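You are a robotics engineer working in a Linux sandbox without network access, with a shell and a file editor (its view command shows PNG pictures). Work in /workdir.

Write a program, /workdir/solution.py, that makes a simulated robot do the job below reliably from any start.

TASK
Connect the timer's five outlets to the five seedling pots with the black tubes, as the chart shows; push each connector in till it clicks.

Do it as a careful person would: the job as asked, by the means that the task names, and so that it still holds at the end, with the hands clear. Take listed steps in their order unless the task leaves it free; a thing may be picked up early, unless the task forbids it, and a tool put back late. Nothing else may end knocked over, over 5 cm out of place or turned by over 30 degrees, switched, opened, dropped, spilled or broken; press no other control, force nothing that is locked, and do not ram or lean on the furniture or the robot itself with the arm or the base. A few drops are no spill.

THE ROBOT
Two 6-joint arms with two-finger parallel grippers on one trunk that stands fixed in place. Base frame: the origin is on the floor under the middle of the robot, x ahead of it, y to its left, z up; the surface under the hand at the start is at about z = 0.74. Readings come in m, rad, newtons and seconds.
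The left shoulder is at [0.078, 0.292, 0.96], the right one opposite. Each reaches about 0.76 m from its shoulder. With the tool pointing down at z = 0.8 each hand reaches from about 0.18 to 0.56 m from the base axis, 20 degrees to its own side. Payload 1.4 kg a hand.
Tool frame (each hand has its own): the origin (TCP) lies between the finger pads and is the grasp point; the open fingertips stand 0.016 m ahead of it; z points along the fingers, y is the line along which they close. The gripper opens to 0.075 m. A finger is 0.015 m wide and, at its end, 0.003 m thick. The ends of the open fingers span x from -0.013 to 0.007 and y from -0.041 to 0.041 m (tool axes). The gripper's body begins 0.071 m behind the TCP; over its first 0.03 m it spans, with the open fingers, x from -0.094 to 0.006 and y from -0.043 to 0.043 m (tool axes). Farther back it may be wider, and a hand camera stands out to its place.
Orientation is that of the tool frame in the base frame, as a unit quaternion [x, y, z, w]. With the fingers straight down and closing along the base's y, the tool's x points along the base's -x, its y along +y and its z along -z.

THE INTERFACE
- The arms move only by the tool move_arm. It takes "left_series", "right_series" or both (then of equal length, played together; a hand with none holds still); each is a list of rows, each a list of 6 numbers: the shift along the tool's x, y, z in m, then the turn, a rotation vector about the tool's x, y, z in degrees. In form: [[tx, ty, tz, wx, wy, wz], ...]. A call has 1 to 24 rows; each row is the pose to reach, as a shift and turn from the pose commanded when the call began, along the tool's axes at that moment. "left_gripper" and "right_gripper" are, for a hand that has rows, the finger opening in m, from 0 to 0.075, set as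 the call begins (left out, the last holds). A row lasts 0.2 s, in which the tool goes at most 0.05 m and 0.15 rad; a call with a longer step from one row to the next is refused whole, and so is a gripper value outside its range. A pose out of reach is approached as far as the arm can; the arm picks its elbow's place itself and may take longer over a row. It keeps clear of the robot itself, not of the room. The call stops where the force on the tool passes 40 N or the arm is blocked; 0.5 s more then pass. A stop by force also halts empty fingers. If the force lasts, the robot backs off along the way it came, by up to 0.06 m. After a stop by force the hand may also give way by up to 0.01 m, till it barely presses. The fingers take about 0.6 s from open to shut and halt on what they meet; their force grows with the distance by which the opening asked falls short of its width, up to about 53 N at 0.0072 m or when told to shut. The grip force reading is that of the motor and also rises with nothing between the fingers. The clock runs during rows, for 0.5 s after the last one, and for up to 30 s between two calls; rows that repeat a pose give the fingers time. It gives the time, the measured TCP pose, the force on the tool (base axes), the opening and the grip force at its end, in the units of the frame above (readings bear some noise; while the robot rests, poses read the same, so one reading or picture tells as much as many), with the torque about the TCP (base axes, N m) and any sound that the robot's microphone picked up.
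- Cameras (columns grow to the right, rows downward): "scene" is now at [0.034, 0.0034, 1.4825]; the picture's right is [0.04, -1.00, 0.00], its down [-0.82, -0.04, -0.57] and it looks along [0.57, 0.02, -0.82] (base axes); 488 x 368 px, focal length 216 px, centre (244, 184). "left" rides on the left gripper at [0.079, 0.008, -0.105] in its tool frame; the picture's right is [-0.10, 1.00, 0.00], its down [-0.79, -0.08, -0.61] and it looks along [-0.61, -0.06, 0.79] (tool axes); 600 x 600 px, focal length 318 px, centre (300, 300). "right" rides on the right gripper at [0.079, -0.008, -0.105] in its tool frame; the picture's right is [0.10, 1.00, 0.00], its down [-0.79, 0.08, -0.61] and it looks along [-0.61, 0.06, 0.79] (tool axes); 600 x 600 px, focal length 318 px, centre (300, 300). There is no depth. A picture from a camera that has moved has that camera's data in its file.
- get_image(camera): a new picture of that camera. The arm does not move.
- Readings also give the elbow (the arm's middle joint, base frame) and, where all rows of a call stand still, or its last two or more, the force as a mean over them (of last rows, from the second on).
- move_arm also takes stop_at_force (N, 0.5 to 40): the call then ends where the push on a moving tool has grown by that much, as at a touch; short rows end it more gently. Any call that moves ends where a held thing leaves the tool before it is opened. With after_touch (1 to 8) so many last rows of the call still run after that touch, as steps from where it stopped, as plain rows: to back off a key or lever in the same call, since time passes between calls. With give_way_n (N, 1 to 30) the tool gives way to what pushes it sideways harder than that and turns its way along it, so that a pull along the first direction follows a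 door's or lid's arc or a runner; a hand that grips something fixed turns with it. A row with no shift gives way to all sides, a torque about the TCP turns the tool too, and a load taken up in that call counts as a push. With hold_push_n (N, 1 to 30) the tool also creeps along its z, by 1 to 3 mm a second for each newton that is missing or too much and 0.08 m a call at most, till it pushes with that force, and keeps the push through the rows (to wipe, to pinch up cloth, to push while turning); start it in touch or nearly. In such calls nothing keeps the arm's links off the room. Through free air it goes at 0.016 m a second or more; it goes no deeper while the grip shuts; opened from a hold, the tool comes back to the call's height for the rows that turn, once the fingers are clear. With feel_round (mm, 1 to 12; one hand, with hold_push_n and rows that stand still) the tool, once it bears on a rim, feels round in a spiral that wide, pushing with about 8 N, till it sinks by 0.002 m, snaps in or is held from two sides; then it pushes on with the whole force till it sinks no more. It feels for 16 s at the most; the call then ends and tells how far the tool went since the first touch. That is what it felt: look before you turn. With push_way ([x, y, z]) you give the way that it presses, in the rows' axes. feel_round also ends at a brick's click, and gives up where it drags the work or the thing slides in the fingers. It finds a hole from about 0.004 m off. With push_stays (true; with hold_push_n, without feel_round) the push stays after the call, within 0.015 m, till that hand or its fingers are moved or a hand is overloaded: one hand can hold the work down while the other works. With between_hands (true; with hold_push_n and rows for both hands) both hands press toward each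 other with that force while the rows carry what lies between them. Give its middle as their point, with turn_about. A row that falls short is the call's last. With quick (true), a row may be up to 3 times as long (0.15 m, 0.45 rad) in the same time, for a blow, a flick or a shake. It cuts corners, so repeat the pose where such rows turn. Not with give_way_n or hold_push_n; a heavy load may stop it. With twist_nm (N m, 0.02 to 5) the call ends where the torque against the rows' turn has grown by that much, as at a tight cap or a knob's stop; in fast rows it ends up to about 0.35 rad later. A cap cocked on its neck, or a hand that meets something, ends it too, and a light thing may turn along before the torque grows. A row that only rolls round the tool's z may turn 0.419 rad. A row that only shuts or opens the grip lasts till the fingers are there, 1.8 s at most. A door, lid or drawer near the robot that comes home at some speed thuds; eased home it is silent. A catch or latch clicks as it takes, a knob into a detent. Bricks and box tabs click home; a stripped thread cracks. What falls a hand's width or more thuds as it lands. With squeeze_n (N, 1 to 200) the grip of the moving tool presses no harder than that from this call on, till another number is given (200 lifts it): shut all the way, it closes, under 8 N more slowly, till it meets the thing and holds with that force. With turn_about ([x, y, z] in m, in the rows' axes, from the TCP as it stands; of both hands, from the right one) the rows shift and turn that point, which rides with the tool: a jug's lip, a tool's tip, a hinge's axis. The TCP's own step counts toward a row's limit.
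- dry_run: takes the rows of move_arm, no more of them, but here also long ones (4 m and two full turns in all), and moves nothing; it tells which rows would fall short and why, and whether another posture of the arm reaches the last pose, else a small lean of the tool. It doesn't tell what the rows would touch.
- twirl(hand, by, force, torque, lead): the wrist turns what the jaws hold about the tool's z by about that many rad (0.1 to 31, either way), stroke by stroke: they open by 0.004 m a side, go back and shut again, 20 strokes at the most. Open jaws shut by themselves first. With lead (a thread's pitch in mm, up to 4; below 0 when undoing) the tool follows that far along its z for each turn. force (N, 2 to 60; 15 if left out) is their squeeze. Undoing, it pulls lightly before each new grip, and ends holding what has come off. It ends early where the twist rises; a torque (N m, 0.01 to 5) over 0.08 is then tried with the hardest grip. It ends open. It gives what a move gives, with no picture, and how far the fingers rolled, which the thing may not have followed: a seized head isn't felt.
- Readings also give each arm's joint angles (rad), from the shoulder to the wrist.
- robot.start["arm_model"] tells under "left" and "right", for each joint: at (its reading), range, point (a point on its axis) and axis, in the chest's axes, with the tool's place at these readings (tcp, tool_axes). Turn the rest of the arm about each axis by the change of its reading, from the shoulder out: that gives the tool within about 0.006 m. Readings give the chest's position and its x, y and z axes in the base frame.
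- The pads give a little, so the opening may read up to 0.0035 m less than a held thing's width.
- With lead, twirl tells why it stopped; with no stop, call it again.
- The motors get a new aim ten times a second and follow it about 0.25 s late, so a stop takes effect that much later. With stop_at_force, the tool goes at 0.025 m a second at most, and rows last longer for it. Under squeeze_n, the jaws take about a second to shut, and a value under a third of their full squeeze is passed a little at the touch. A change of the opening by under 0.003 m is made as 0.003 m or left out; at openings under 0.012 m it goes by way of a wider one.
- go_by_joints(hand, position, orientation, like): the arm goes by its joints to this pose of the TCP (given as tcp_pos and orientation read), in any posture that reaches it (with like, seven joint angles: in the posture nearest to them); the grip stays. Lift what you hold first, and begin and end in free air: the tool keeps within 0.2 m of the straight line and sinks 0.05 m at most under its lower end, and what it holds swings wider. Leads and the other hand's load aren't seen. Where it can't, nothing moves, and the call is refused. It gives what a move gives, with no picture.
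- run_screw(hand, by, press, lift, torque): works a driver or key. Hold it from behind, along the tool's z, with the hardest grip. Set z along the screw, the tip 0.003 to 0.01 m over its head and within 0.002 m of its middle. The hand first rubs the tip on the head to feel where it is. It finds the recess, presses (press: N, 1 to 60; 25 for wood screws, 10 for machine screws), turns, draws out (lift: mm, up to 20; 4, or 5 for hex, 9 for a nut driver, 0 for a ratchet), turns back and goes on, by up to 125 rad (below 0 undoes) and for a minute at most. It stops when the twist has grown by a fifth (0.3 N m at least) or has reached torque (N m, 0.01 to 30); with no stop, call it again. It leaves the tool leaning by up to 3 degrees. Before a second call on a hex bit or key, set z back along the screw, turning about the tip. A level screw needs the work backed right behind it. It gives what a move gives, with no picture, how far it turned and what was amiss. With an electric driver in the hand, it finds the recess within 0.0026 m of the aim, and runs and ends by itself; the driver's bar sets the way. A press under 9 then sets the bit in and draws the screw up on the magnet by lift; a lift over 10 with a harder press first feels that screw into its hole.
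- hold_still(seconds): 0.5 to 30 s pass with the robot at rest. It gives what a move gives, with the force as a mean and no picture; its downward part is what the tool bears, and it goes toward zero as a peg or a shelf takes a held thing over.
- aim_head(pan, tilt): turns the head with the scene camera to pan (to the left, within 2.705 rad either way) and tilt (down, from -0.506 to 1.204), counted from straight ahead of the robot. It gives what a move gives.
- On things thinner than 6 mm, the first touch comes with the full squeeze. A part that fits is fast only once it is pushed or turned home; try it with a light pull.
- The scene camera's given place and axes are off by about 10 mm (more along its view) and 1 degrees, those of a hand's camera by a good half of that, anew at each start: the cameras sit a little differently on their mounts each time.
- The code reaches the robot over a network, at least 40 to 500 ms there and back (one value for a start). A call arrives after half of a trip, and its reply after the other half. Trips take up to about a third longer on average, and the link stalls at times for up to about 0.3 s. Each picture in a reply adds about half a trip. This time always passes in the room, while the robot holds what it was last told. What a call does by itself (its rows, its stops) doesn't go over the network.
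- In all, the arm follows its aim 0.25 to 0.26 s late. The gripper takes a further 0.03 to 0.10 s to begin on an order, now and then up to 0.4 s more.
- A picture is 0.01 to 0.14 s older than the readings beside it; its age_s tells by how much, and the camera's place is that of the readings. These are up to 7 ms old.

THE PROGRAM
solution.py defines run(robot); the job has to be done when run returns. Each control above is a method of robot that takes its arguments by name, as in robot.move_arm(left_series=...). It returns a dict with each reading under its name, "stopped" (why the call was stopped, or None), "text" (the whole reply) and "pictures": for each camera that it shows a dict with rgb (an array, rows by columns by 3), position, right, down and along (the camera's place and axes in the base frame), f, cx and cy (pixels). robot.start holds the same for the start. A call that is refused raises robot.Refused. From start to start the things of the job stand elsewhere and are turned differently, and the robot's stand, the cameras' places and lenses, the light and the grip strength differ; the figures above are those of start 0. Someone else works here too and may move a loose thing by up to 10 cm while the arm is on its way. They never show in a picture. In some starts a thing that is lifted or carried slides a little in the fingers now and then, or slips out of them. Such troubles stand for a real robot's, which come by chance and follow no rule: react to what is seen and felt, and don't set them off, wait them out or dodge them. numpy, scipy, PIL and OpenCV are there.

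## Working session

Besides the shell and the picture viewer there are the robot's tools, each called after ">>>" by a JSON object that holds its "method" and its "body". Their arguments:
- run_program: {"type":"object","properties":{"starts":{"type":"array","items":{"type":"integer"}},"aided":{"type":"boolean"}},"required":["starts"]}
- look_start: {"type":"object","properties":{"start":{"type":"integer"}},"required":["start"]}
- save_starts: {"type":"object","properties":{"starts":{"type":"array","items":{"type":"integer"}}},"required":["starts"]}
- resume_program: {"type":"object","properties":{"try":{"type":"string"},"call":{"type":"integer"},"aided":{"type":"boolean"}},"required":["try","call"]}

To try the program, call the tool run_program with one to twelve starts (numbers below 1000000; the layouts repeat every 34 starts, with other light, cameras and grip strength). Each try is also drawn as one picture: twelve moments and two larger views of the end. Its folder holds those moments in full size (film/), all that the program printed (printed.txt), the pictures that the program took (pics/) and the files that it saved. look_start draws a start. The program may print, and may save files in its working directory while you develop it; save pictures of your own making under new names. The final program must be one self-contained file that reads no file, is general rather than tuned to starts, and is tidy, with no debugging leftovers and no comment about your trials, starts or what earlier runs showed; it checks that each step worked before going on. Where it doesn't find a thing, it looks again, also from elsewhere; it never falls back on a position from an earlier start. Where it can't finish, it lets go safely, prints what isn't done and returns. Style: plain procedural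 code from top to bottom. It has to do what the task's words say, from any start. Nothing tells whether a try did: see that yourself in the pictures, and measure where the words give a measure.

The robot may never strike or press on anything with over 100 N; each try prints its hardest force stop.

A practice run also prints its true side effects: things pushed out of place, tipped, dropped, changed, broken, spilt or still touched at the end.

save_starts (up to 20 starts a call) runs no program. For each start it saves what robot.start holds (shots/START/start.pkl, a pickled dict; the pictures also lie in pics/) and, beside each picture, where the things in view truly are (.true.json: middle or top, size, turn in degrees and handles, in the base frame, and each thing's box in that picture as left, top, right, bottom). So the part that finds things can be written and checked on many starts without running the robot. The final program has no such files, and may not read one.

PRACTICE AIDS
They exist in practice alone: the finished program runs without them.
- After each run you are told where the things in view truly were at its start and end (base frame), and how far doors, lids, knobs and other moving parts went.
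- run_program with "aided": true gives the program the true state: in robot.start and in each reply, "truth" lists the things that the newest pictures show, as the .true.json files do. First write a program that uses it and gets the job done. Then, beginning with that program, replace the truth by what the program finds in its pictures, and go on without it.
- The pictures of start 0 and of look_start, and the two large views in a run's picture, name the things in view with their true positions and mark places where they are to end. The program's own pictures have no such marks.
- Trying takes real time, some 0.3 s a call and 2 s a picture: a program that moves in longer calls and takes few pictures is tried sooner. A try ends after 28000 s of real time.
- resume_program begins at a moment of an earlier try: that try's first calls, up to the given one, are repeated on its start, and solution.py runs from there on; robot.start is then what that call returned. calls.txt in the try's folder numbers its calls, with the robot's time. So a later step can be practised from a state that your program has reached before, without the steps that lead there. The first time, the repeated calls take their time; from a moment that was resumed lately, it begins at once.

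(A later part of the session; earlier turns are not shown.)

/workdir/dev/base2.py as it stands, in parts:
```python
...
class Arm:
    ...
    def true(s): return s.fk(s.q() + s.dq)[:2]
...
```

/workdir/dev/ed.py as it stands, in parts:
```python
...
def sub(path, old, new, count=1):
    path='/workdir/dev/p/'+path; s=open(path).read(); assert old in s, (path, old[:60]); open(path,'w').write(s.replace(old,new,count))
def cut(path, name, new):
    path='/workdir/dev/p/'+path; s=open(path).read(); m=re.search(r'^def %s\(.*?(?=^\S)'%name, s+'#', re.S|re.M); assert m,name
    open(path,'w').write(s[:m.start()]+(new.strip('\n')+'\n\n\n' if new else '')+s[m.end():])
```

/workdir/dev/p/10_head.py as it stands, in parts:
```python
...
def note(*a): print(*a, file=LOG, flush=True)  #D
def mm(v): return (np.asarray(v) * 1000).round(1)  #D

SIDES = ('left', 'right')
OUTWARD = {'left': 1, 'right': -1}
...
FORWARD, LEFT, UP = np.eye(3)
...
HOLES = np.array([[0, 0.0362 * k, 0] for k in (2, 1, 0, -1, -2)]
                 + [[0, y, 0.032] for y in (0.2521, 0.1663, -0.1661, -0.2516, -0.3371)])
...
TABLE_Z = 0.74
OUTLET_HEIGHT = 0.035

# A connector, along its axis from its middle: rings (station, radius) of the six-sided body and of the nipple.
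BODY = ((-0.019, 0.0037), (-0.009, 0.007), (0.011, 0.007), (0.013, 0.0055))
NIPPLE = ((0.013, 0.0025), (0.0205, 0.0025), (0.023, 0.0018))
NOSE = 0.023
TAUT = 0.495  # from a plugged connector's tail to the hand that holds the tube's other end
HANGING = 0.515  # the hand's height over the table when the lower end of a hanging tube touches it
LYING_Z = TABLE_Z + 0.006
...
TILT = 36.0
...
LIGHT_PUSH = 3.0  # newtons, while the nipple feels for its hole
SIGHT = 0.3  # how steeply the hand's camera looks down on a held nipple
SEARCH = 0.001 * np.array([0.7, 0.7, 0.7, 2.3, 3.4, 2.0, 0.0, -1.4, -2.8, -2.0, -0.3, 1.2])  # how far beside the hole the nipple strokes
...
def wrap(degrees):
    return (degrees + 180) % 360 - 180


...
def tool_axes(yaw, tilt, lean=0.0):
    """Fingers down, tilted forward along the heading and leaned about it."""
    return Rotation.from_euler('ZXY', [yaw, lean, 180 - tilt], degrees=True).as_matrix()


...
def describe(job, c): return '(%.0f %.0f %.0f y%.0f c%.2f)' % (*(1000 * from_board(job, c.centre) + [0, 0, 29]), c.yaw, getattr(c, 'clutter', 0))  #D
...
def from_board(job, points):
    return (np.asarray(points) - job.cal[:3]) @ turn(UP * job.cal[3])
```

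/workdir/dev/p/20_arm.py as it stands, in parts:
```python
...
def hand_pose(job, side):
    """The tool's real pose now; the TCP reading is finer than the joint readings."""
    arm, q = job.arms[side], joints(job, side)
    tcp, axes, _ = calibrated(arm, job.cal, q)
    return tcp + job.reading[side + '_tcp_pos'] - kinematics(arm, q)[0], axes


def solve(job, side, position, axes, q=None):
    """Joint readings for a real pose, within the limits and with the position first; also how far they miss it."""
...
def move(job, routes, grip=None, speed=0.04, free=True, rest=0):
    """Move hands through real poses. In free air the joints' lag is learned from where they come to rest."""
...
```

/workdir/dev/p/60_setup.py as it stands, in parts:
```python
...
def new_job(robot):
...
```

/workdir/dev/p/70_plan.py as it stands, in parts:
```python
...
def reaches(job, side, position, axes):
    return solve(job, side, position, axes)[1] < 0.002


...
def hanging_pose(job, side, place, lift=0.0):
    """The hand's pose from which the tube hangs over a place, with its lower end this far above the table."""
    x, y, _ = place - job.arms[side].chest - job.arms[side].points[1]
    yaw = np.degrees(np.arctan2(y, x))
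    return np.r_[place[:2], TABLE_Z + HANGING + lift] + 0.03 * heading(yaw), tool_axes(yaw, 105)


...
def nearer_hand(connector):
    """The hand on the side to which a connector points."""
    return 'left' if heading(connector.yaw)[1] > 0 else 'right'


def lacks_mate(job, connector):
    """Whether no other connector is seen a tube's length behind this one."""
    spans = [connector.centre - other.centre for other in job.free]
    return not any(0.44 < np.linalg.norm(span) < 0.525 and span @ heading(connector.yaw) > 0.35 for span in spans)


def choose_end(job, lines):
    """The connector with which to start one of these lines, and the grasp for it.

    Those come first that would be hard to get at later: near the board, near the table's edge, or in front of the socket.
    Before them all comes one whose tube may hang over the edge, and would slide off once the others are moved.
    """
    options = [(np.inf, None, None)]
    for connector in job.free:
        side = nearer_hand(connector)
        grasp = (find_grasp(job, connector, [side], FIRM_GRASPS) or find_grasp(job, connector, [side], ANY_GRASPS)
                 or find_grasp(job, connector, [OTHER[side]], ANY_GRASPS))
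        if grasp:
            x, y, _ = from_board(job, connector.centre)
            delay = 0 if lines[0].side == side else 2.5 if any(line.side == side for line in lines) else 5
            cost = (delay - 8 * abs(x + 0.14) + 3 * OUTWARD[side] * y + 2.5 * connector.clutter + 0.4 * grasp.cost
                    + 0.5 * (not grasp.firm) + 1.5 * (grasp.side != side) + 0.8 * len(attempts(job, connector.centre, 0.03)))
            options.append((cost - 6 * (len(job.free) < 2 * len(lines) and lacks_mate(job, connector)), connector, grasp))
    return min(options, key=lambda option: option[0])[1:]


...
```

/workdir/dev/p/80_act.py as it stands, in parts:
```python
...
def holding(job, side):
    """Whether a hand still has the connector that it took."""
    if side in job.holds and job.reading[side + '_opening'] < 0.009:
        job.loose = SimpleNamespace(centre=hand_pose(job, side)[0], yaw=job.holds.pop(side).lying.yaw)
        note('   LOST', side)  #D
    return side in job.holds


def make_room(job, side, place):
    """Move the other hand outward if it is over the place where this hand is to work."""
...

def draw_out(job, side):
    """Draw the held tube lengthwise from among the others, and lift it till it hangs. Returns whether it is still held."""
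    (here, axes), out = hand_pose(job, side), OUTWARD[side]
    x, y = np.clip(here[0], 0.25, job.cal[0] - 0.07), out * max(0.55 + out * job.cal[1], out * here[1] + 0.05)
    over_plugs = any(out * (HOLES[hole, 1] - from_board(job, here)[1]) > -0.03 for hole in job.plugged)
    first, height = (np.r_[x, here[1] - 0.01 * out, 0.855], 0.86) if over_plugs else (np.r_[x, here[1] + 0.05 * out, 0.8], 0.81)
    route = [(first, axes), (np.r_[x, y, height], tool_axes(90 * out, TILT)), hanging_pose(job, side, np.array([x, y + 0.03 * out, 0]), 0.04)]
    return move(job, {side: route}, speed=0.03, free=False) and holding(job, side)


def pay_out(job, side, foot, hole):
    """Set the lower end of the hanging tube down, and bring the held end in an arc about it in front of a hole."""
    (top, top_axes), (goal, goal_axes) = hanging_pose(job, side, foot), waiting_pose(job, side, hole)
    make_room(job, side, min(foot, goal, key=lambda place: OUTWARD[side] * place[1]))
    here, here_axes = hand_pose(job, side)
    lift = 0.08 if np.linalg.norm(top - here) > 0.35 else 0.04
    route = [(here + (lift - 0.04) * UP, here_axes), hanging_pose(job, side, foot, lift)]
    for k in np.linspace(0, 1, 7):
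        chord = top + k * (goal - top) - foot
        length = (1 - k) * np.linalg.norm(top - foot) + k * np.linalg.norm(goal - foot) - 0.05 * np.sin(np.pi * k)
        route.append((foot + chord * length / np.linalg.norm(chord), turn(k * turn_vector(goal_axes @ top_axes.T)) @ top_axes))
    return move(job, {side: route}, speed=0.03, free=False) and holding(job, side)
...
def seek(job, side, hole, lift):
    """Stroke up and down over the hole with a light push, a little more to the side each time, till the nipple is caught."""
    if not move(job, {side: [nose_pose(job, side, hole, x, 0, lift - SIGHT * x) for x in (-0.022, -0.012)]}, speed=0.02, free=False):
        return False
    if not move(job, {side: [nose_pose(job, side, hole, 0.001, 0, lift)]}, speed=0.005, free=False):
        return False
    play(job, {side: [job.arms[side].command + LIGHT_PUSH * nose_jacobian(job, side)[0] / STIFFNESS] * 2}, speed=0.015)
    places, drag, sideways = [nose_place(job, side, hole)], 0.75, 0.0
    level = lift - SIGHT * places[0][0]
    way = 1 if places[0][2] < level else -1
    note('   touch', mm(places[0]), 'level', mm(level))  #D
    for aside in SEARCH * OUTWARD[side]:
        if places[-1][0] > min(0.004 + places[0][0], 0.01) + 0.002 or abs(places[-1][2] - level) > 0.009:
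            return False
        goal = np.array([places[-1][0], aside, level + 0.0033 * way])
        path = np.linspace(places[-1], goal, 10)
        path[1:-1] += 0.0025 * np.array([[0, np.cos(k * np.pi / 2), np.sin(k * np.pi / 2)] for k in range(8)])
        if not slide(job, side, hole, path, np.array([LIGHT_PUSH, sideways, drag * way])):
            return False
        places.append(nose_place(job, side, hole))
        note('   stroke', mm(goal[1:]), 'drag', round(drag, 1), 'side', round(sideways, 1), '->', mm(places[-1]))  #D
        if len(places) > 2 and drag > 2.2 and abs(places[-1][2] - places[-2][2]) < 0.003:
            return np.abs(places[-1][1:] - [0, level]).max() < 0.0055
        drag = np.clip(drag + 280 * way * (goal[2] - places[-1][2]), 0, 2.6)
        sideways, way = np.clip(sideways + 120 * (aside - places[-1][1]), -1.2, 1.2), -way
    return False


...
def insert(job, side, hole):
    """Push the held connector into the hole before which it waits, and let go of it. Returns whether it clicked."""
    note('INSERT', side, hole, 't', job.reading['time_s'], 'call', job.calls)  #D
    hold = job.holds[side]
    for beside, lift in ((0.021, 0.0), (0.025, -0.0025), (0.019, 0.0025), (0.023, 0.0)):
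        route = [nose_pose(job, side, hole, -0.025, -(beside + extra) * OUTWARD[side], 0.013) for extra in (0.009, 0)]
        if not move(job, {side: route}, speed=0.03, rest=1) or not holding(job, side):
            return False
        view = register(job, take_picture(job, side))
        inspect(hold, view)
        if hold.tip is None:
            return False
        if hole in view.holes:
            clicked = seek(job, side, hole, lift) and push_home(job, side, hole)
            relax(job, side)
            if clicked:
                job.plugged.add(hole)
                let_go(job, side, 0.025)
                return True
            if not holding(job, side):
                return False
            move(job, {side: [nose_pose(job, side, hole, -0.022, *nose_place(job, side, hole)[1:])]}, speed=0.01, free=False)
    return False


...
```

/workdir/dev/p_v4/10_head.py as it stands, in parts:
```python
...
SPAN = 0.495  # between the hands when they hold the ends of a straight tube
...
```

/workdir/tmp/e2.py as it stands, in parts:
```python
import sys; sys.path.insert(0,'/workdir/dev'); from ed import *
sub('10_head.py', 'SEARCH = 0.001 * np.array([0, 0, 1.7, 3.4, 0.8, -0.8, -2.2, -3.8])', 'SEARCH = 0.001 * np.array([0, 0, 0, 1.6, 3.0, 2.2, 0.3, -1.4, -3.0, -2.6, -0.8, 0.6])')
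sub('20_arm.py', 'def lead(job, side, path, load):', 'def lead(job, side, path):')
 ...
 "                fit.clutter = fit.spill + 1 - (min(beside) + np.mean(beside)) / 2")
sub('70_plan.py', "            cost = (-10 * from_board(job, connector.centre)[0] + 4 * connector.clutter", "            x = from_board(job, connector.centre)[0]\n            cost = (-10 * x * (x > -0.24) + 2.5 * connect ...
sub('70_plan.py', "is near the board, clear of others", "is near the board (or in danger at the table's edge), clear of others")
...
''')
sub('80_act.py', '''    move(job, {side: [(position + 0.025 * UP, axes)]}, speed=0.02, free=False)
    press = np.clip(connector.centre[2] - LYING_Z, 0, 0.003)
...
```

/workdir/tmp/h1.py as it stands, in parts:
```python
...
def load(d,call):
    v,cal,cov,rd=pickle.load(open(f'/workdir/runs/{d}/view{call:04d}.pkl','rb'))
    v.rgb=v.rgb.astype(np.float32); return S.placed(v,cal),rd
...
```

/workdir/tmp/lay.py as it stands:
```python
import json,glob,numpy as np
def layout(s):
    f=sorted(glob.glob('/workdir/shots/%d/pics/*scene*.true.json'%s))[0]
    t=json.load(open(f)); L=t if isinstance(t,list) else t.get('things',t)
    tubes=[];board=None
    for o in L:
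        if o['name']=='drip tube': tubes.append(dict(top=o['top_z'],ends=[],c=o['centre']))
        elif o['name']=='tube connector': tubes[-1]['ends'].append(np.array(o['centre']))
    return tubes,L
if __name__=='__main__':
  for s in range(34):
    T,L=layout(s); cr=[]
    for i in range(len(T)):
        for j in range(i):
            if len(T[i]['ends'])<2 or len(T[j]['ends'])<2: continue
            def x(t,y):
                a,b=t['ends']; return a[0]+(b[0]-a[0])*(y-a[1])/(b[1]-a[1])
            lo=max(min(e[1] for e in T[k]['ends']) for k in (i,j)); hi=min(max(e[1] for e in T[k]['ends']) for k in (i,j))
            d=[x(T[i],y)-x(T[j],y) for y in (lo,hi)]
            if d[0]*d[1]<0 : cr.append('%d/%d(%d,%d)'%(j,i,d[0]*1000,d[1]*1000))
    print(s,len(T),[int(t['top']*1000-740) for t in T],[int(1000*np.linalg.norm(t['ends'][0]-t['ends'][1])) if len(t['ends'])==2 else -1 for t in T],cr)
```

View /workdir/tmp/a.png

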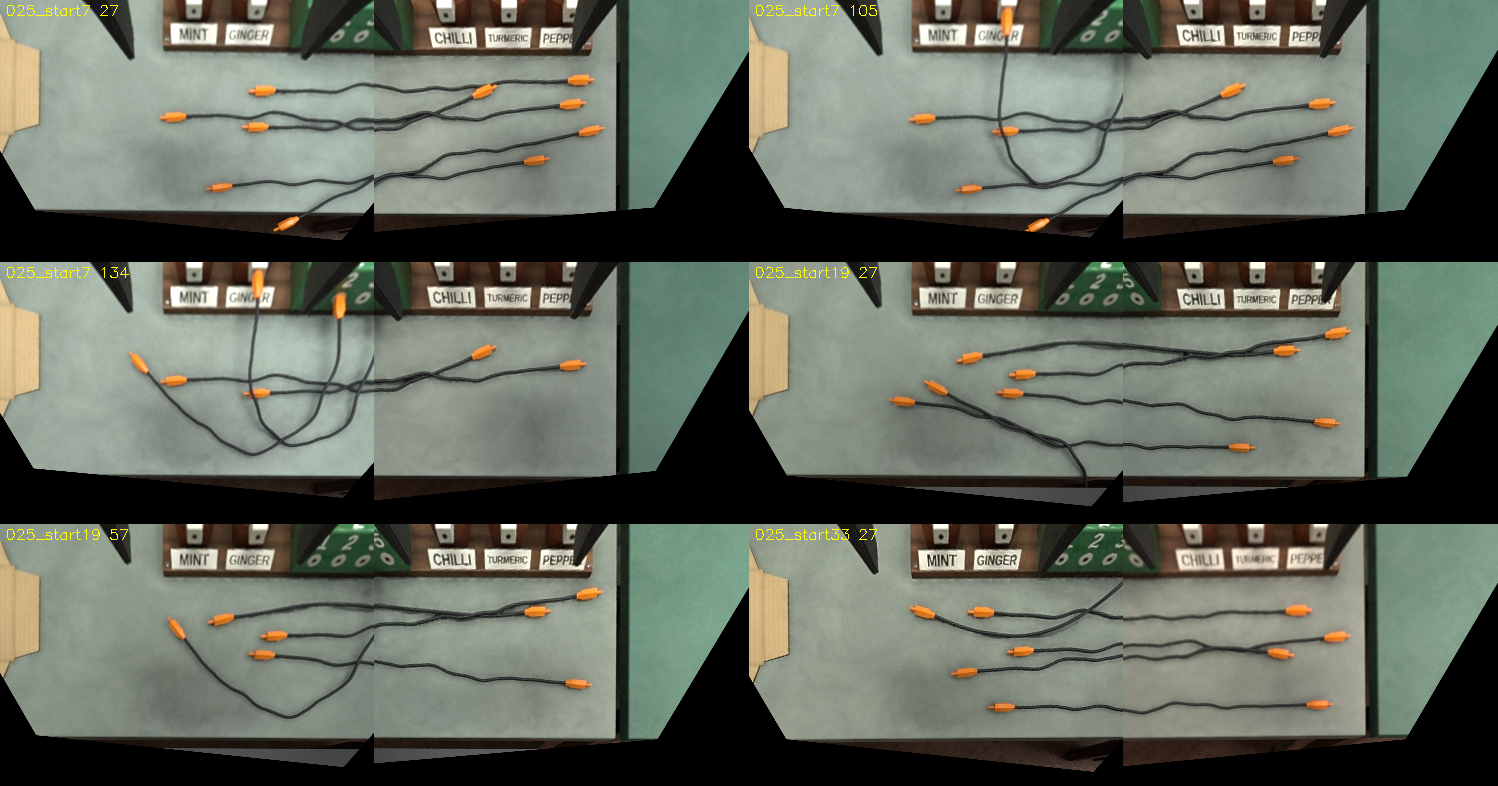

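```bash
cd /workdir; cat > tmp/odd.py <<'E'
import sys; sys.path.insert(0,'/workdir/tmp')
from lay import *
for s in range(34):
    T,L=layout(s)
    b=[o for o in L if 'timer' in o['name'] or 'board' in o['name']]
    if s==0: print([(o['name'],o['centre']) for o in L])
    bx=np.array(b[0]['centre'])
    out=[]
    for k,t in enumerate(T):
        for e in t['ends']:
            if not 0.74<e[2]<0.752 or e[0]-bx[0]<-0.27 or e[0]-bx[0]>-0.09: out.append((k,((e-[bx[0],bx[1],0.74])*1000).round().astype(int).tolist()))
        if len(t['ends'])<2: out.append((k,'one end'))
    print(s,len(T),bx.round(3)[:2],[int(t['top']*1000-740) for t in T],out)
E
python3 tmp/odd.py | cut -c1-900
```

```text
[('drip tube', [0.294, 0.009, 0.743]), ('tube connector', [0.294, 0.263, 0.746]), ('tube connector', [0.295, -0.245, 0.746]), ('drip tube', [0.336, 0.051, 0.743]), ('tube connector', [0.34, 0.305, 0.746]), ('tube connector', [0.332, -0.203, 0.746]), ('drip tube', [0.381, 0.158, 0.744]), ('tube connector', [0.384, 0.411, 0.746]), ('tube connector', [0.379, -0.095, 0.746]), ('drip tube', [0.391, 0.062, 0.743]), ('tube connector', [0.355, 0.313, 0.746]), ('tube connector', [0.408, -0.191, 0.746]), ('drip tube', [0.462, 0.083, 0.743]), ('tube connector', [0.445, 0.336, 0.746]), ('tube connector', [0.48, -0.171, 0.746])]Traceback (most recent call last):
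  File "/workdir/tmp/odd.py", line 7, in <module>
    bx=np.array(b[0]['centre'])
                ~^^^
IndexError: list index out of range
```

```bash
cd /workdir; cat > tmp/odd.py <<'E'
import sys; sys.path.insert(0,'/workdir/tmp')
from lay import *
f=sorted(glob.glob('/workdir/shots/0/pics/*scene*.true.json'))[0]; t=json.load(open(f)); print(type(t), list(t.keys()) if isinstance(t,dict) else len(t))
for s in range(34):
    T,L=layout(s)
    out=[]
    xs=[e[0] for t in T for e in t['ends']]; ys=[e[1] for t in T for e in t['ends']]
    for k,t in enumerate(T):
        for e in t['ends']:
            if not 0.74<e[2]<0.752: out.append((k,(e*1000).round().astype(int).tolist()))
        if len(t['ends'])<2: out.append((k,'one end'))
    print(s,len(T),'x %.2f-%.2f y %.2f %.2f'%(min(xs),max(xs),min(ys),max(ys)),[int(t['top']*1000-740) for t in T],out)
E
python3 tmp/odd.py | cut -c1-300
```

```text
<class 'dict'> ['time_s', 'things']
0 5 x 0.29-0.48 y -0.24 0.41 [6, 6, 7, 6, 6] []
1 5 x 0.28-0.48 y -0.34 0.26 [16, 7, 8, 6, 6] []
2 5 x 0.22-0.43 y -0.39 0.27 [6, 7, 6, 6, 6] []
3 5 x 0.27-0.44 y -0.28 0.40 [6, 6, 6, 7, 6] []
4 5 x 0.28-0.48 y -0.39 0.30 [6, 6, 7, 6, 6] []
5 5 x 0.28-0.46 y -0.44 0.23 [6, 6, 6, 8, 13] []
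6 5 x 0.22-0.42 y -0.27 0.40 [6, 6, 7, 6, 6] []
7 5 x 0.23-0.46 y -0.40 0.27 [9, 6, 8, 6, 6] [(0, [226, 82, 733])]
8 5 x 0.27-0.47 y -0.33 0.31 [6, 7, 8, 6, 6] []
9 5 x 0.24-0.41 y -0.36 0.32 [6, 13, 6, 6, 6] []
10 5 x 0.22-0.43 y -0.39 0.26 [6, 6, 6, 6, 6] []
11 5 x 0.28-0.47 y -0.40 0.21 [6, 6, 6, 6, 6] []
12 5 x 0.31-0.46 y -0.21 0.44 [6, 13, 15, 12, 6] [(1, [452, -46, 753])]
13 5 x 0.23-0.42 y -0.34 0.35 [6, 6, 10, 6, 13] []
14 5 x 0.22-0.43 y -0.22 0.42 [6, 6, 6, 6, 6] []
15 5 x 0.25-0.44 y -0.35 0.33 [6, 6, 8, 6, 6] []
16 5 x 0.33-0.51 y -0.29 0.38 [6, 6, 6, 7, 6] []
17 5 x 0.30-0.50 y -0.37 0.30 [6, 6, 6, 9, 6] []
18 5 x 0.32-0.50 y -0.21 0.48 [6, 6, 6, 7, 6] []
19 5 x 0.15-0.43 y -0.39 0.30 [11, 14, 6, 9, 11] [(1, [146, -43, 589])]
20 5 x 0.24-0.42 y -0.34 0.34 [8, 6, 6, 6, 6] []
21 5 x 0.25-0.42 y -0.43 0.22 [6, 9, 12, 6, 6] []
22 5 x 0.27-0.46 y -0.44 0.29 [6, 8, 6, 6, 6] []
23 5 x 0.33-0.46 y -0.39 0.29 [6, 9, 6, 6, 6] []
24 5 x 0.21-0.44 y -0.23 0.48 [8, 6, 8, 7, 6] []
25 5 x 0.22-0.42 y -0.32 0.37 [6, 6, 6, 6, 6] []
26 5 x 0.30-0.47 y -0.29 0.31 [8, 8, 6, 6, 6] []
27 5 x 0.34-0.53 y -0.31 0.39 [6, 7, 6, 7, 6] []
28 5 x 0.34-0.50 y -0.29 0.44 [6, 14, 16, 6, 6] []
29 5 x 0.29-0.47 y -0.24 0.42 [6, 6, 7, 11, 6] []
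30 5 x 0.26-0.49 y -0.22 0.45 [6, 7, 9, 6, 13] []
31 5 x 0.24-0.43 y -0.38 0.29 [6, 6, 11, 9, 6] []
32 5 x 0.27-0.47 y -0.38 0.29 [6, 6, 6, 6, 6] []
33 5 x 0.34-0.66 y -0.24 0.42 [6, 83, 6, 8, 6] [(1, [657, 29, 810])]
```

```bash
cd /workdir; cp -r dev/p dev/p_v6; cat > tmp/e1.py <<'E'
import sys; sys.path.insert(0,'/workdir/dev')
from ed import *
sub('10_head.py','SIGHT = 0.3 ','SIGHT = 0.27 ')
sub('10_head.py',"OUTLET_HEIGHT = 0.035\n","OUTLET_HEIGHT = 0.035\nBRINK = -0.245  # nearer to the robot than this, a connector is at the table's edge\n")
sub('10_head.py',"NOSE = 0.023\n","NOSE = 0.023\nSPAN = 0.507  # between the middles of a straight tube's two connectors\n")
sub('80_act.py',"((0.021, 0.0), (0.025, -0.0025), (0.019, 0.0025), (0.023, 0.0))","((0.021, 0.0013), (0.025, 0.0038), (0.019, -0.0012), (0.023, 0.0013))")
sub('80_act.py',"""        if len(places) > 2 and drag > 2.2 and abs(places[-1][2] - places[-2][2]) < 0.003:
            return np.abs(places[-1][1:] - [0, level]).max() < 0.0055
""","""        sunk = max(place[0] for place in places[-2:]) - min(place[0] for place in places) > 0.0022
        if len(places) > 2 and drag > 2.2 and abs(places[-1][2] - places[-2][2]) < (0.0043 if sunk else 0.003):
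            return abs(places[-1][1]) < 0.0055 and abs(places[-1][2] - level) < 0.006
""")
cut('80_act.py','draw_out','''
def draw_out(job, side):
    """Draw the held tube lengthwise from among the others, and lift it till it hangs. Returns whether it is still held.

    The hand stays low for as long as it can, so that no tube that lies on top is lifted and thrown.
    """
    (here, axes), out = hand_pose(job, side), OUTWARD[side]
    x, along = np.clip(here[0], 0.25, job.cal[0] - 0.1), tool_axes(90 * out, TILT)
    over_plugs = any(out * (HOLES[hole, 1] - from_board(job, here)[1]) > -0.03 for hole in job.plugged)
    first, height = (np.r_[x, here[1] - 0.01 * out, 0.855], 0.86) if over_plugs else (np.r_[x, here[1] + 0.05 * out, 0.8], 0.81)
    far = np.array([x, job.cal[1] + 0.8 * out, height])
    while out * (far - first)[1] > 0.03 and not reaches(job, side, far + 0.02 * out * LEFT, along):
        far = far - 0.02 * out * LEFT
    if move(job, {side: [(first, axes), (far, along)]}, speed=0.03, free=False):
        over, lift = np.array([x, job.cal[1] + 0.58 * out, 0]), 0.04
    else:  # its other end has caught on something, and is lifted straight up out of that
        over, lift = np.array([job.cal[0] - 0.06, hand_pose(job, side)[0][1] - 0.42 * out, 0]), 0.12
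        note('   SNAG', mm(hand_pose(job, side)[0]), mm(over))  #D
        make_room(job, side, over)
    return holding(job, side) and move(job, {side: [hanging_pose(job, side, over, lift)]}, speed=0.03, free=False) and holding(job, side)
''')
cut('70_plan.py','lacks_mate','''
def endangered(job, tubes):
    """The connectors whose other end seems to be at the table's edge or out of sight, when this many tubes lie loose."""
    def misfit(one, other):
        span = one.centre - other.centre
        chord = np.degrees(np.arctan2(span[1], span[0]))
        errors = (np.linalg.norm(span) - SPAN) / 0.006, wrap(one.yaw - chord) / 7, wrap(other.yaw + 180 - chord) / 7
        return np.log1p(np.square(errors)).sum()

    lefts, rights = ([c for c in job.free if nearer_hand(c) == side] for side in SIDES)
    rows, columns = linear_sum_assignment(np.reshape([misfit(a, b) for a in lefts for b in rights], (len(lefts), len(rights))))
    pairs = [(lefts[row], rights[column]) for row, column in zip(rows, columns)]
    mates = {id(one): other for pair in pairs for one, other in (pair, pair[::-1])}
    return [c for c in job.free if (from_board(job, mates[id(c)].centre)[0] < BRINK if id(c) in mates else len(job.free) < 2 * tubes)]
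''')
sub('70_plan.py',"    options = [(np.inf, None, None)]\n","    options, urgent = [(np.inf, None, None)], endangered(job, len(lines))\n    note('   urgent', [describe(job, c) for c in urgent])  #D\n")
sub('70_plan.py',"(cost - 6 * (len(job.free) < 2 * len(lines) and lacks_mate(job, connector)), connector, grasp)","(cost - 7 * any(c is connector for c in urgent), connector, grasp)")
E
python3 tmp/e1.py; python3 dev/build.py; python3 tmp/lint.py; cat dev/draw.py | head -20; python3 - <<'E'
import sys; sys.path.insert(0,'/workdir/dev')
from draw import *
import pickle
st=pickle.load(open('/workdir/shots/0/start.pkl','rb'))
job=S.new_job(NS(start=st))
for side in S.SIDES:
  out=S.OUTWARD[side]
  for x in (0.25,0.32,0.38,0.46):
    for h in (0.81,0.86):
        y=1.0
        while not S.reaches(job,side,np.array([x,y*out,h]),S.tool_axes(90*out,S.TILT)): y-=0.01
        print(side,x,h,round(y,2),S.solve(job,side,np.array([x,(y-0.02)*out,h]),S.tool_axes(90*out,S.TILT))[0])
for x,y in ((0.49,0.1),(0.49,0),(0.49,-0.1),(0.4,0),(0.4,-0.2),(0.4,0.3)):
    for lift in (0.08,0.12): print(x,y,lift,S.solve(job,'left',*S.hanging_pose(job,'left',np.array([x,y,0]),lift)))
E
```

```text
1357 lines
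unused local run None
unused top set()
longest 143
import sys,pickle,numpy as np,cv2
sys.path.insert(0,'/workdir/dev'); import build; S=build.load()
from types import SimpleNamespace as NS
from PIL import Image
def outline(v,fits,box=None,k=4,roll=0,label=True):
    x0,y0,x1,y1=box or (0,0,600,600)
    im=cv2.resize(np.clip(v.rgb,0,255).astype(np.uint8)[y0:y1,x0:x1],None,fx=k,fy=k,interpolation=cv2.INTER_CUBIC)
    a=np.radians(roll+np.arange(0,360,60))
    for f in fits:
        for rings in (S.BODY,S.NIPPLE):
            p=np.array([[s,r*np.cos(t),r*np.sin(t)] for s,r in rings for t in a])
            c=(S.project(v,f.centre+p@f.axes.T)-[x0,y0]+0.5)*k-0.5
            cv2.polylines(im,[(cv2.convexHull(c.astype(np.float32))*16).astype(np.int32)],True,(0,255,255),1,cv2.LINE_AA,4)
    return np.ascontiguousarray(im[::-1,::-1])
def around(v,p,r):
    c=np.clip(S.project(v,p).round().astype(int),r,600-r); return (c[0]-r,c[1]-r,c[0]+r,c[1]+r)
def sheet(ims,cols,path='/workdir/tmp/a.png'):
    h=max(i.shape[0] for i in ims); w=max(i.shape[1] for i in ims); rows=-(-len(ims)//cols)
    out=np.zeros((rows*h,cols*w,3),np.uint8)
    for n,i in enumerate(ims): out[n//cols*h:n//cols*h+i.shape[0],n%cols*w:n%cols*w+i.shape[1]]=i
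left 0.25 0.81 0.9 [-1.2191  1.1463  0.8124  0.5843  1.7747  0.2887]
left 0.25 0.86 0.89 [-1.2127  1.0479  0.8036  0.6926  1.7782  0.294 ]
left 0.32 0.81 0.87 [-1.0811  1.1665  0.7681  0.6369  1.8509  0.4072]
left 0.32 0.86 0.86 [-1.0725  1.0744  0.7481  0.7511  1.8555  0.4148]
left 0.38 0.81 0.83 [-0.9504  1.1644  0.7665  0.6768  1.9195  0.5242]
left 0.38 0.86 0.82 [-0.9397  1.0797  0.7321  0.7993  1.9249  0.5341]
left 0.46 0.81 0.76 [-0.757   1.1981  0.6901  0.7906  2.0122  0.7083]
left 0.46 0.86 0.75 [-0.7436  1.1333  0.6181  0.9331  2.0181  0.7215]
right 0.25 0.81 0.9 [-1.219   1.1446  0.8155  0.5828  1.7747  0.2886]
right 0.25 0.86 0.89 [-1.2127  1.0461  0.8066  0.6912  1.7783  0.294 ]
right 0.32 0.81 0.87 [-1.081   1.1647  0.7713  0.6353  1.851   0.4072]
right 0.32 0.86 0.86 [-1.0723  1.0725  0.7514  0.7496  1.8556  0.4148]
right 0.38 0.81 0.83 [-0.9502  1.1628  0.7693  0.6754  1.9196  0.5243]
right 0.38 0.86 0.82 [-0.9395  1.078   0.7351  0.7979  1.9251  0.5341]
right 0.46 0.81 0.76 [-0.7567  1.1966  0.6928  0.7894  2.0124  0.7084]
right 0.46 0.86 0.75 [-0.7434  1.1315  0.6214  0.9316  2.0183  0.7217]
0.49 0.1 0.08 (array([ 0.4344,  0.0214,  1.4189, -0.1313,  1.5686,  0.0007]), np.float64(1.3473556882135586e-06))
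0.49 0.1 0.12 (array([0.4344, 0.0994, 1.1579, 0.0517, 1.5686, 0.0007]), np.float64(3.7841260849297212e-06))
0.49 0 0.08 (array([ 0.6058,  0.2228,  1.1898, -0.1036,  1.5598,  0.0031]), np.float64(9.065377084007917e-07))
0.49 0 0.12 (array([0.6058, 0.3263, 0.8709, 0.1118, 1.5598, 0.0031]), np.float64(3.8381696383631004e-07))
0.49 -0.1 0.08 (array([0.7452, 0.5487, 0.7203, 0.04  , 1.5554, 0.0042]), np.float64(1.2543340784793835e-06))
0.49 -0.1 0.12 (array([0.7455, 0.6578, 0.45  , 0.116 , 1.557 , 0.0051]), np.float64(0.007761421481176774))
0.4 0 0.08 (array([ 0.7159, -0.057 ,  1.4958, -0.1298,  1.5502,  0.0056]), np.float64(2.096221204378909e-06))
0.4 0 0.12 (array([0.7159, 0.0174, 1.2457, 0.0458, 1.5502, 0.0056]), np.float64(9.915368885463627e-08))
0.4 -0.2 0.08 (array([0.9677, 0.7054, 0.45  , 0.1512, 1.5475, 0.0064]), np.float64(0.00020911361472612471))
0.4 -0.2 0.12 (array([0.9688, 0.7056, 0.45  , 0.0063, 1.5521, 0.0084]), np.float64(0.013983594929990748))
0.4 0.3 0.08 (array([ 0.0169, -0.4557,  1.7789, -0.0144,  1.6108, -0.0106]), np.float64(1.2417549842742513e-07))
0.4 0.3 0.12 (array([ 0.0169, -0.3741,  1.5504,  0.1325,  1.6108, -0.0106]), np.float64(1.6078195373587166e-07))
```

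```bash
cd /workdir; sed -i 's/^MAXTIME = 1200; FORCE = .*/MAXTIME = 2200; FORCE = set()  #D/' dev/p/90_main.py; python3 dev/build.py
```

```text
1357 lines
```

>>> {"method": "run_program", "body": {"starts": [19,7,33,3,4,6], "aided": true}}

```text
start 19: the program ran to its end; ended at 550 s after 292 calls; force stops 0; side effects: drip tube1 a on the floor; drip tube1 b on the floor; picture: runs/027_start19/film.png
truly, at the start (base frame, m): drip tube middle [0.261, 0.013, 0.746]; tube connector middle [0.337, 0.25, 0.746], turned -28.0 degrees; tube connector middle [0.241, -0.238, 0.746], turned 179.0 degrees; drip tube middle [0.238, 0.084, 0.724]; tube connector middle [0.314, 0.305, 0.746], turned -5.0 degrees; tube connector middle [0.146, -0.043, 0.589], turned 138.0 degrees; drip tube middle [0.307, -0.123, 0.743]; tube connector middle [0.329, 0.131, 0.746], turned -3.0 degrees; tube connector middle [0.282, -0.375, 0.746], turned 175.0 degrees; drip tube middle [0.387, -0.141, 0.745]; tube connector middle [0.359, 0.111, 0.746], turned 4.0 degrees; tube connector middle [0.427, -0.392, 0.746], turned -171.0 degrees; drip tube middle [0.4, -0.056, 0.746]; tube connector middle [0.385, 0.197, 0.746], turned 14.0 degrees; tube connector middle [0.398, -0.309, 0.746], turned -177.0 degrees
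truly, at the end (base frame, m): drip tube middle [0.318, 0.071, 0.764]; tube connector middle [0.44, -0.046, 0.776], turned -90.0 degrees; tube connector middle [0.442, 0.155, 0.808], turned -90.0 degrees; drip tube middle [0.321, -0.072, 0.766]; tube connector middle [0.442, -0.175, 0.808], turned -89.0 degrees; tube connector middle [0.44, 0.062, 0.776], turned -90.0 degrees; drip tube middle [0.318, 0.142, 0.771]; tube connector middle [0.441, 0.026, 0.776], turned -92.0 degrees; tube connector middle [0.442, 0.24, 0.808], turned -91.0 degrees; drip tube middle [0.322, -0.148, 0.773]; tube connector middle [0.442, -0.26, 0.808], turned -90.0 degrees; tube connector middle [0.44, -0.011, 0.776], turned -88.0 degrees; brown sampler box lid flap middle [0.395, 0.513, 0.741], turned to -0.0 degrees (shut 90.0, open 0.0); brown sampler box right lid wing middle [0.299, 0.611, 0.741], turned to 0.0 degrees (shut 90.0, open 0.0); brown sampler box lid middle [0.395, 0.614, 0.741], turned to 0.0 degrees (shut 90.0, open 0.0); brown sampler box right back ear middle [0.289, 0.721, 0.741], turned to 0.0 degrees (shut 90.0, open 0.0)
truly, parts that move: brown sampler box lid flap turns from 90 (shut) to 0 (open) degrees: 0 at the start, 0 to 0 on the way, -0 at the end; brown sampler box right lid wing turns from 90 (shut) to 0 (open) degrees: 0 at the start, 0 to 0 on the way, 0 at the end; brown sampler box lid turns from 90 (shut) to 0 (open) degrees: 0 at the start, 0 to 0 on the way, 0 at the end; brown sampler box right back ear turns from 90 (shut) to 0 (open) degrees: 0 at the start, 0 to 0 on the way, 0 at the end; brown sampler box left lid wing turns from 90 (shut) to 0 (open) degrees: 0 at the start, 0 to 0 on the way, 0 at the end; brown sampler box back wall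 turns from 90 (shut) to 0 (open) degrees: -0 at the start, -0 to -0 on the way, -0 at the end; brown sampler box left back ear turns from 90 (shut) to 0 (open) degrees: 0 at the start, 0 to 0 on the way, 0 at the end; brown sampler box right side turns from 90 (shut) to 0 (open) degrees: 0 at the start, 0 to 0 on the way, 0 at the end
Not connected: outlet 5 - no further connector could be found and grasped
plugged 8 time 546.0

start 7: the program ran to its end; ended at 667 s after 369 calls; force stops 0; side effects: none; picture: runs/027_start7/film.png
truly, at the start (base frame, m): drip tube middle [0.321, -0.15, 0.745]; tube connector middle [0.226, 0.082, 0.733], turned 29.0 degrees; tube connector middle [0.381, -0.396, 0.746], turned -168.0 degrees; drip tube middle [0.304, -0.056, 0.743]; tube connector middle [0.283, 0.197, 0.746], turned 8.0 degrees; tube connector middle [0.332, -0.308, 0.746], turned -172.0 degrees; drip tube middle [0.399, -0.113, 0.745]; tube connector middle [0.382, 0.139, 0.746], turned 1.0 degrees; tube connector middle [0.424, -0.366, 0.746], turned -174.0 degrees; drip tube middle [0.401, 0.021, 0.743]; tube connector middle [0.397, 0.272, 0.746], turned 5.0 degrees; tube connector middle [0.445, -0.223, 0.746], turned -156.0 degrees; drip tube middle [0.453, -0.125, 0.743]; tube connector middle [0.441, 0.129, 0.746], turned 2.0 degrees; tube connector middle [0.463, -0.379, 0.746], turned -178.0 degrees; brown sampler box lid flap middle [0.445, 0.513, 0.741], turned to 0.0 degrees (shut 90.0, open 0.0)
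truly, at the end (base frame, m): drip tube middle [0.374, -0.075, 0.763]; tube connector middle [0.491, -0.176, 0.807], turned -87.0 degrees; tube connector middle [0.49, 0.062, 0.776], turned -90.0 degrees; drip tube middle [0.367, 0.143, 0.769]; tube connector middle [0.49, 0.026, 0.776], turned -92.0 degrees; tube connector middle [0.492, 0.24, 0.808], turned -90.0 degrees; drip tube middle [0.373, -0.224, 0.77]; tube connector middle [0.49, -0.083, 0.776], turned -88.0 degrees; drip tube middle [0.373, -0.147, 0.767]; tube connector middle [0.492, -0.26, 0.808], turned -90.0 degrees; tube connector middle [0.49, -0.011, 0.776], turned -88.0 degrees; drip tube middle [0.369, 0.068, 0.765]; tube connector middle [0.49, -0.046, 0.776], turned -91.0 degrees; tube connector middle [0.492, 0.155, 0.808], turned -91.0 degrees; brown sampler box right lid wing middle [0.349, 0.611, 0.741], turned to 0.0 degrees (shut 90.0, open 0.0); brown sampler box lid flap middle [0.445, 0.513, 0.741], turned to -0.0 degrees (shut 90.0, open 0.0)
truly, parts that move: brown sampler box lid flap turns from 90 (shut) to 0 (open) degrees: 0 at the start, 0 to 0 on the way, -0 at the end; brown sampler box right lid wing turns from 90 (shut) to 0 (open) degrees: 0 at the start, 0 to 0 on the way, 0 at the end; brown sampler box lid turns from 90 (shut) to 0 (open) degrees: 0 at the start, 0 to 0 on the way, 0 at the end; brown sampler box right back ear turns from 90 (shut) to 0 (open) degrees: 0 at the start, 0 to 0 on the way, 0 at the end; brown sampler box left lid wing turns from 90 (shut) to 0 (open) degrees: 0 at the start, 0 to 0 on the way, 0 at the end; brown sampler box back wall turns from 90 (shut) to 0 (open) degrees: -0 at the start, -0 to -0 on the way, -0 at the end; brown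 sampler box right side turns from 90 (shut) to 0 (open) degrees: -0 at the start, -0 to -0 on the way, -0 at the end
All five outlets are connected as the chart shows.
plugged 10 time 663.2

start 33: the program ran to its end; ended at 803 s after 424 calls; force stops 0; side effects: none; picture: runs/027_start33/film.png
truly, at the start (base frame, m): drip tube middle [0.344, 0.042, 0.743]; tube connector middle [0.344, 0.296, 0.746], turned 0.0 degrees; tube connector middle [0.345, -0.212, 0.746], turned -180.0 degrees; drip tube middle [0.509, 0.196, 0.776]; tube connector middle [0.499, 0.423, 0.746], turned -18.0 degrees; tube connector middle [0.657, 0.029, 0.81], turned -52.0 degrees; drip tube middle [0.444, 0.011, 0.743]; tube connector middle [0.434, 0.265, 0.746], turned 3.0 degrees; tube connector middle [0.454, -0.242, 0.746], turned -176.0 degrees; drip tube middle [0.423, 0.103, 0.744]; tube connector middle [0.4, 0.356, 0.746], turned 6.0 degrees; tube connector middle [0.428, -0.15, 0.747], turned 173.0 degrees; drip tube middle [0.495, 0.074, 0.743]; tube connector middle [0.498, 0.328, 0.746], turned -3.0 degrees; tube connector middle [0.498, -0.18, 0.746], turned -179.0 degrees
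truly, at the end (base frame, m): drip tube middle [0.423, 0.006, 0.766]; tube connector middle [0.54, 0.14, 0.775], turned -90.0 degrees; tube connector middle [0.542, -0.11, 0.808], turned -90.0 degrees; drip tube middle [0.423, 0.079, 0.762]; tube connector middle [0.54, 0.212, 0.775], turned -91.0 degrees; tube connector middle [0.542, -0.025, 0.808], turned -89.0 degrees; drip tube middle [0.424, -0.074, 0.77]; tube connector middle [0.54, 0.068, 0.776], turned -89.0 degrees; tube connector middle [0.542, -0.195, 0.808], turned -90.0 degrees; drip tube middle [0.418, 0.29, 0.77]; tube connector middle [0.541, 0.176, 0.776], turned -92.0 degrees; tube connector middle [0.542, 0.39, 0.808], turned -90.0 degrees; drip tube middle [0.419, 0.22, 0.767]; tube connector middle [0.54, 0.104, 0.776], turned -91.0 degrees; tube connector middle [0.542, 0.305, 0.808], turned -91.0 degrees; brown sampler box lid flap middle [0.495, 0.663, 0.741], turned to -0.0 degrees (shut 90.0, open 0.0)
truly, parts that move: brown sampler box lid flap turns from 90 (shut) to 0 (open) degrees: 0 at the start, 0 to 0 on the way, -0 at the end; brown sampler box right lid wing turns from 90 (shut) to 0 (open) degrees: 0 at the start, 0 to 0 on the way, 0 at the end; brown sampler box lid turns from 90 (shut) to 0 (open) degrees: 0 at the start, 0 to 0 on the way, 0 at the end; brown sampler box right back ear turns from 90 (shut) to 0 (open) degrees: 0 at the start, 0 to 0 on the way, 0 at the end
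All five outlets are connected as the chart shows.
plugged 10 time 798.0

start 3: the program ran to its end; ended at 640 s after 377 calls; force stops 0; side effects: none; picture: runs/027_start3/film.png
truly, at the start (base frame, m): drip tube middle [0.271, 0.004, 0.743]; tube connector middle [0.274, 0.258, 0.746], turned -1.0 degrees; tube connector middle [0.269, -0.25, 0.746], turned 179.0 degrees; drip tube middle [0.414, 0.146, 0.743]; tube connector middle [0.437, 0.398, 0.746], turned -6.0 degrees; tube connector middle [0.361, -0.1, 0.746], turned 163.0 degrees; drip tube middle [0.338, 0.022, 0.743]; tube connector middle [0.311, 0.274, 0.746], turned 6.0 degrees; tube connector middle [0.366, -0.231, 0.746], turned -174.0 degrees; drip tube middle [0.405, 0.056, 0.744]; tube connector middle [0.416, 0.309, 0.746], turned -8.0 degrees; tube connector middle [0.402, -0.198, 0.746], turned 178.0 degrees; drip tube middle [0.436, -0.023, 0.743]; tube connector middle [0.436, 0.231, 0.746], turned 4.0 degrees; tube connector middle [0.436, -0.277, 0.746], turned -179.0 degrees
truly, at the end (base frame, m): drip tube middle [0.374, 0.025, 0.762]; tube connector middle [0.49, 0.162, 0.776], turned -90.0 degrees; tube connector middle [0.492, -0.075, 0.807], turned -88.0 degrees; drip tube middle [0.367, 0.243, 0.771]; tube connector middle [0.491, 0.126, 0.776], turned -91.0 degrees; tube connector middle [0.492, 0.34, 0.808], turned -90.0 degrees; drip tube middle [0.368, 0.169, 0.765]; tube connector middle [0.49, 0.054, 0.776], turned -90.0 degrees; tube connector middle [0.492, 0.255, 0.808], turned -90.0 degrees; drip tube middle [0.373, -0.049, 0.767]; tube connector middle [0.492, -0.16, 0.808], turned -90.0 degrees; tube connector middle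 [0.49, 0.09, 0.776], turned -88.0 degrees; drip tube middle [0.374, -0.124, 0.77]; tube connector middle [0.492, -0.245, 0.808], turned -90.0 degrees; tube connector middle [0.49, 0.017, 0.776], turned -88.0 degrees; brown sampler box lid flap middle [0.445, 0.613, 0.741], turned to -0.0 degrees (shut 90.0, open 0.0)
truly, parts that move: brown sampler box lid flap turns from 90 (shut) to 0 (open) degrees: 0 at the start, 0 to 0 on the way, -0 at the end; brown sampler box right back ear turns from 90 (shut) to 0 (open) degrees: 0 at the start, 0 to 0 on the way, 0 at the end; brown sampler box back wall turns from 90 (shut) to 0 (open) degrees: -0 at the start, -0 to -0 on the way, -0 at the end
All five outlets are connected as the chart shows.
plugged 10 time 636.6

start 4: the program ran to its end; ended at 798 s after 446 calls; force stops 0; side effects: none; picture: runs/027_start4/film.png
truly, at the start (base frame, m): drip tube middle [0.289, -0.028, 0.743]; tube connector middle [0.277, 0.226, 0.746], turned 3.0 degrees; tube connector middle [0.3, -0.282, 0.746], turned -177.0 degrees; drip tube middle [0.375, 0.052, 0.743]; tube connector middle [0.361, 0.305, 0.746], turned 5.0 degrees; tube connector middle [0.405, -0.2, 0.746], turned -168.0 degrees; drip tube middle [0.367, -0.063, 0.744]; tube connector middle [0.383, 0.189, 0.747], turned -9.0 degrees; tube connector middle [0.385, -0.315, 0.746], turned -170.0 degrees; drip tube middle [0.441, -0.134, 0.743]; tube connector middle [0.429, 0.12, 0.746], turned 3.0 degrees; tube connector middle [0.454, -0.387, 0.746], turned -177.0 degrees; drip tube middle [0.468, -0.042, 0.743]; tube connector middle [0.455, 0.211, 0.746], turned 3.0 degrees; tube connector middle [0.481, -0.296, 0.746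], turned -177.0 degrees; brown sampler box right lid wing middle [0.349, 0.611, 0.741], turned to 0.0 degrees (shut 90.0, open 0.0)
truly, at the end (base frame, m): drip tube middle [0.42, 0.148, 0.767]; tube connector middle [0.49, 0.026, 0.775], turned -91.0 degrees; tube connector middle [0.492, 0.24, 0.808], turned -90.0 degrees; drip tube middle [0.373, -0.073, 0.765]; tube connector middle [0.492, -0.175, 0.807], turned -89.0 degrees; tube connector middle [0.49, 0.062, 0.776], turned -90.0 degrees; drip tube middle [0.373, -0.223, 0.77]; tube connector middle [0.492, -0.345, 0.808], turned -90.0 degrees; tube connector middle [0.49, -0.083, 0.776], turned -88.0 degrees; drip tube middle [0.417, 0.07, 0.767]; tube connector middle [0.49, -0.046, 0.775], turned -92.0 degrees; tube connector middle [0.492, 0.155, 0.808], turned -90.0 degrees; drip tube middle [0.373, -0.148, 0.767]; tube connector middle [0.492, -0.26, 0.808], turned -90.0 degrees; tube connector middle [0.49, -0.01, 0.776], turned -90.0 degrees; brown sampler box right lid wing middle [0.349, 0.611, 0.741], turned to 0.0 degrees (shut 90.0, open 0.0)
truly, parts that move: brown sampler box right lid wing turns from 90 (shut) to 0 (open) degrees: 0 at the start, 0 to 0 on the way, 0 at the end; brown sampler box lid flap turns from 90 (shut) to 0 (open) degrees: 0 at the start, 0 to 0 on the way, -0 at the end; brown sampler box lid turns from 90 (shut) to 0 (open) degrees: 0 at the start, 0 to 0 on the way, -0 at the end; brown sampler box right back ear turns from 90 (shut) to 0 (open) degrees: 0 at the start, 0 to 0 on the way, 0 at the end; brown sampler box back wall turns from 90 (shut) to 0 (open) degrees: -0 at the start, -0 to -0 on the way, -0 at the end; brown sampler box left lid wing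 turns from 90 (shut) to 0 (open) degrees: 0 at the start, 0 to 0 on the way, 0 at the end; brown sampler box right side turns from 90 (shut) to 0 (open) degrees: 0 at the start, 0 to 0 on the way, 0 at the end
All five outlets are connected as the chart shows.
plugged 10 time 794.9

start 6: the program ran to its end; ended at 670 s after 390 calls; force stops 2, the hardest at 40 N; side effects: none; picture: runs/027_start6/film.png
truly, at the start (base frame, m): drip tube middle [0.233, 0.135, 0.743]; tube connector middle [0.247, 0.389, 0.746], turned -3.0 degrees; tube connector middle [0.219, -0.119, 0.746], turned 177.0 degrees; drip tube middle [0.296, 0.095, 0.743]; tube connector middle [0.335, 0.346, 0.746], turned -8.0 degrees; tube connector middle [0.259, -0.156, 0.746], turned 172.0 degrees; drip tube middle [0.298, 0.001, 0.744]; tube connector middle [0.263, 0.25, 0.746], turned 20.0 degrees; tube connector middle [0.293, -0.252, 0.746], turned 178.0 degrees; drip tube middle [0.358, -0.018, 0.743]; tube connector middle [0.369, 0.236, 0.746], turned -3.0 degrees; tube connector middle [0.347, -0.271, 0.746], turned 177.0 degrees; drip tube middle [0.409, 0.148, 0.743]; tube connector middle [0.4, 0.402, 0.746], turned 2.0 degrees; tube connector middle [0.419, -0.105, 0.746], turned -178.0 degrees
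truly, at the end (base frame, m): drip tube middle [0.323, -0.045, 0.767]; tube connector middle [0.442, -0.16, 0.808], turned -90.0 degrees; tube connector middle [0.439, 0.09, 0.776], turned -89.0 degrees; drip tube middle [0.323, -0.122, 0.77]; tube connector middle [0.442, -0.245, 0.808], turned -90.0 degrees; tube connector middle [0.44, 0.017, 0.776], turned -88.0 degrees; drip tube middle [0.318, 0.169, 0.765]; tube connector middle [0.44, 0.054, 0.776], turned -90.0 degrees; tube connector middle [0.442, 0.255, 0.807], turned -91.0 degrees; drip tube middle [0.327, 0.017, 0.762]; tube connector middle [0.44, 0.162, 0.775], turned -90.0 degrees; tube connector middle [0.442, -0.076, 0.808], turned -89.0 degrees; drip tube middle [0.318, 0.239, 0.771]; tube connector middle [0.441, 0.126, 0.776], turned -92.0 degrees; tube connector middle [0.442, 0.34, 0.808], turned -90.0 degrees; brown sampler box lid flap middle [0.395, 0.613, 0.741], turned to 0.0 degrees (shut 90.0, open 0.0)
truly, parts that move: brown sampler box lid flap turns from 90 (shut) to 0 (open) degrees: 0 at the start, 0 to 0 on the way, 0 at the end; brown sampler box back wall turns from 90 (shut) to 0 (open) degrees: -0 at the start, -0 to -0 on the way, 0 at the end
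All five outlets are connected as the chart shows.
plugged 10 time 666.6
```

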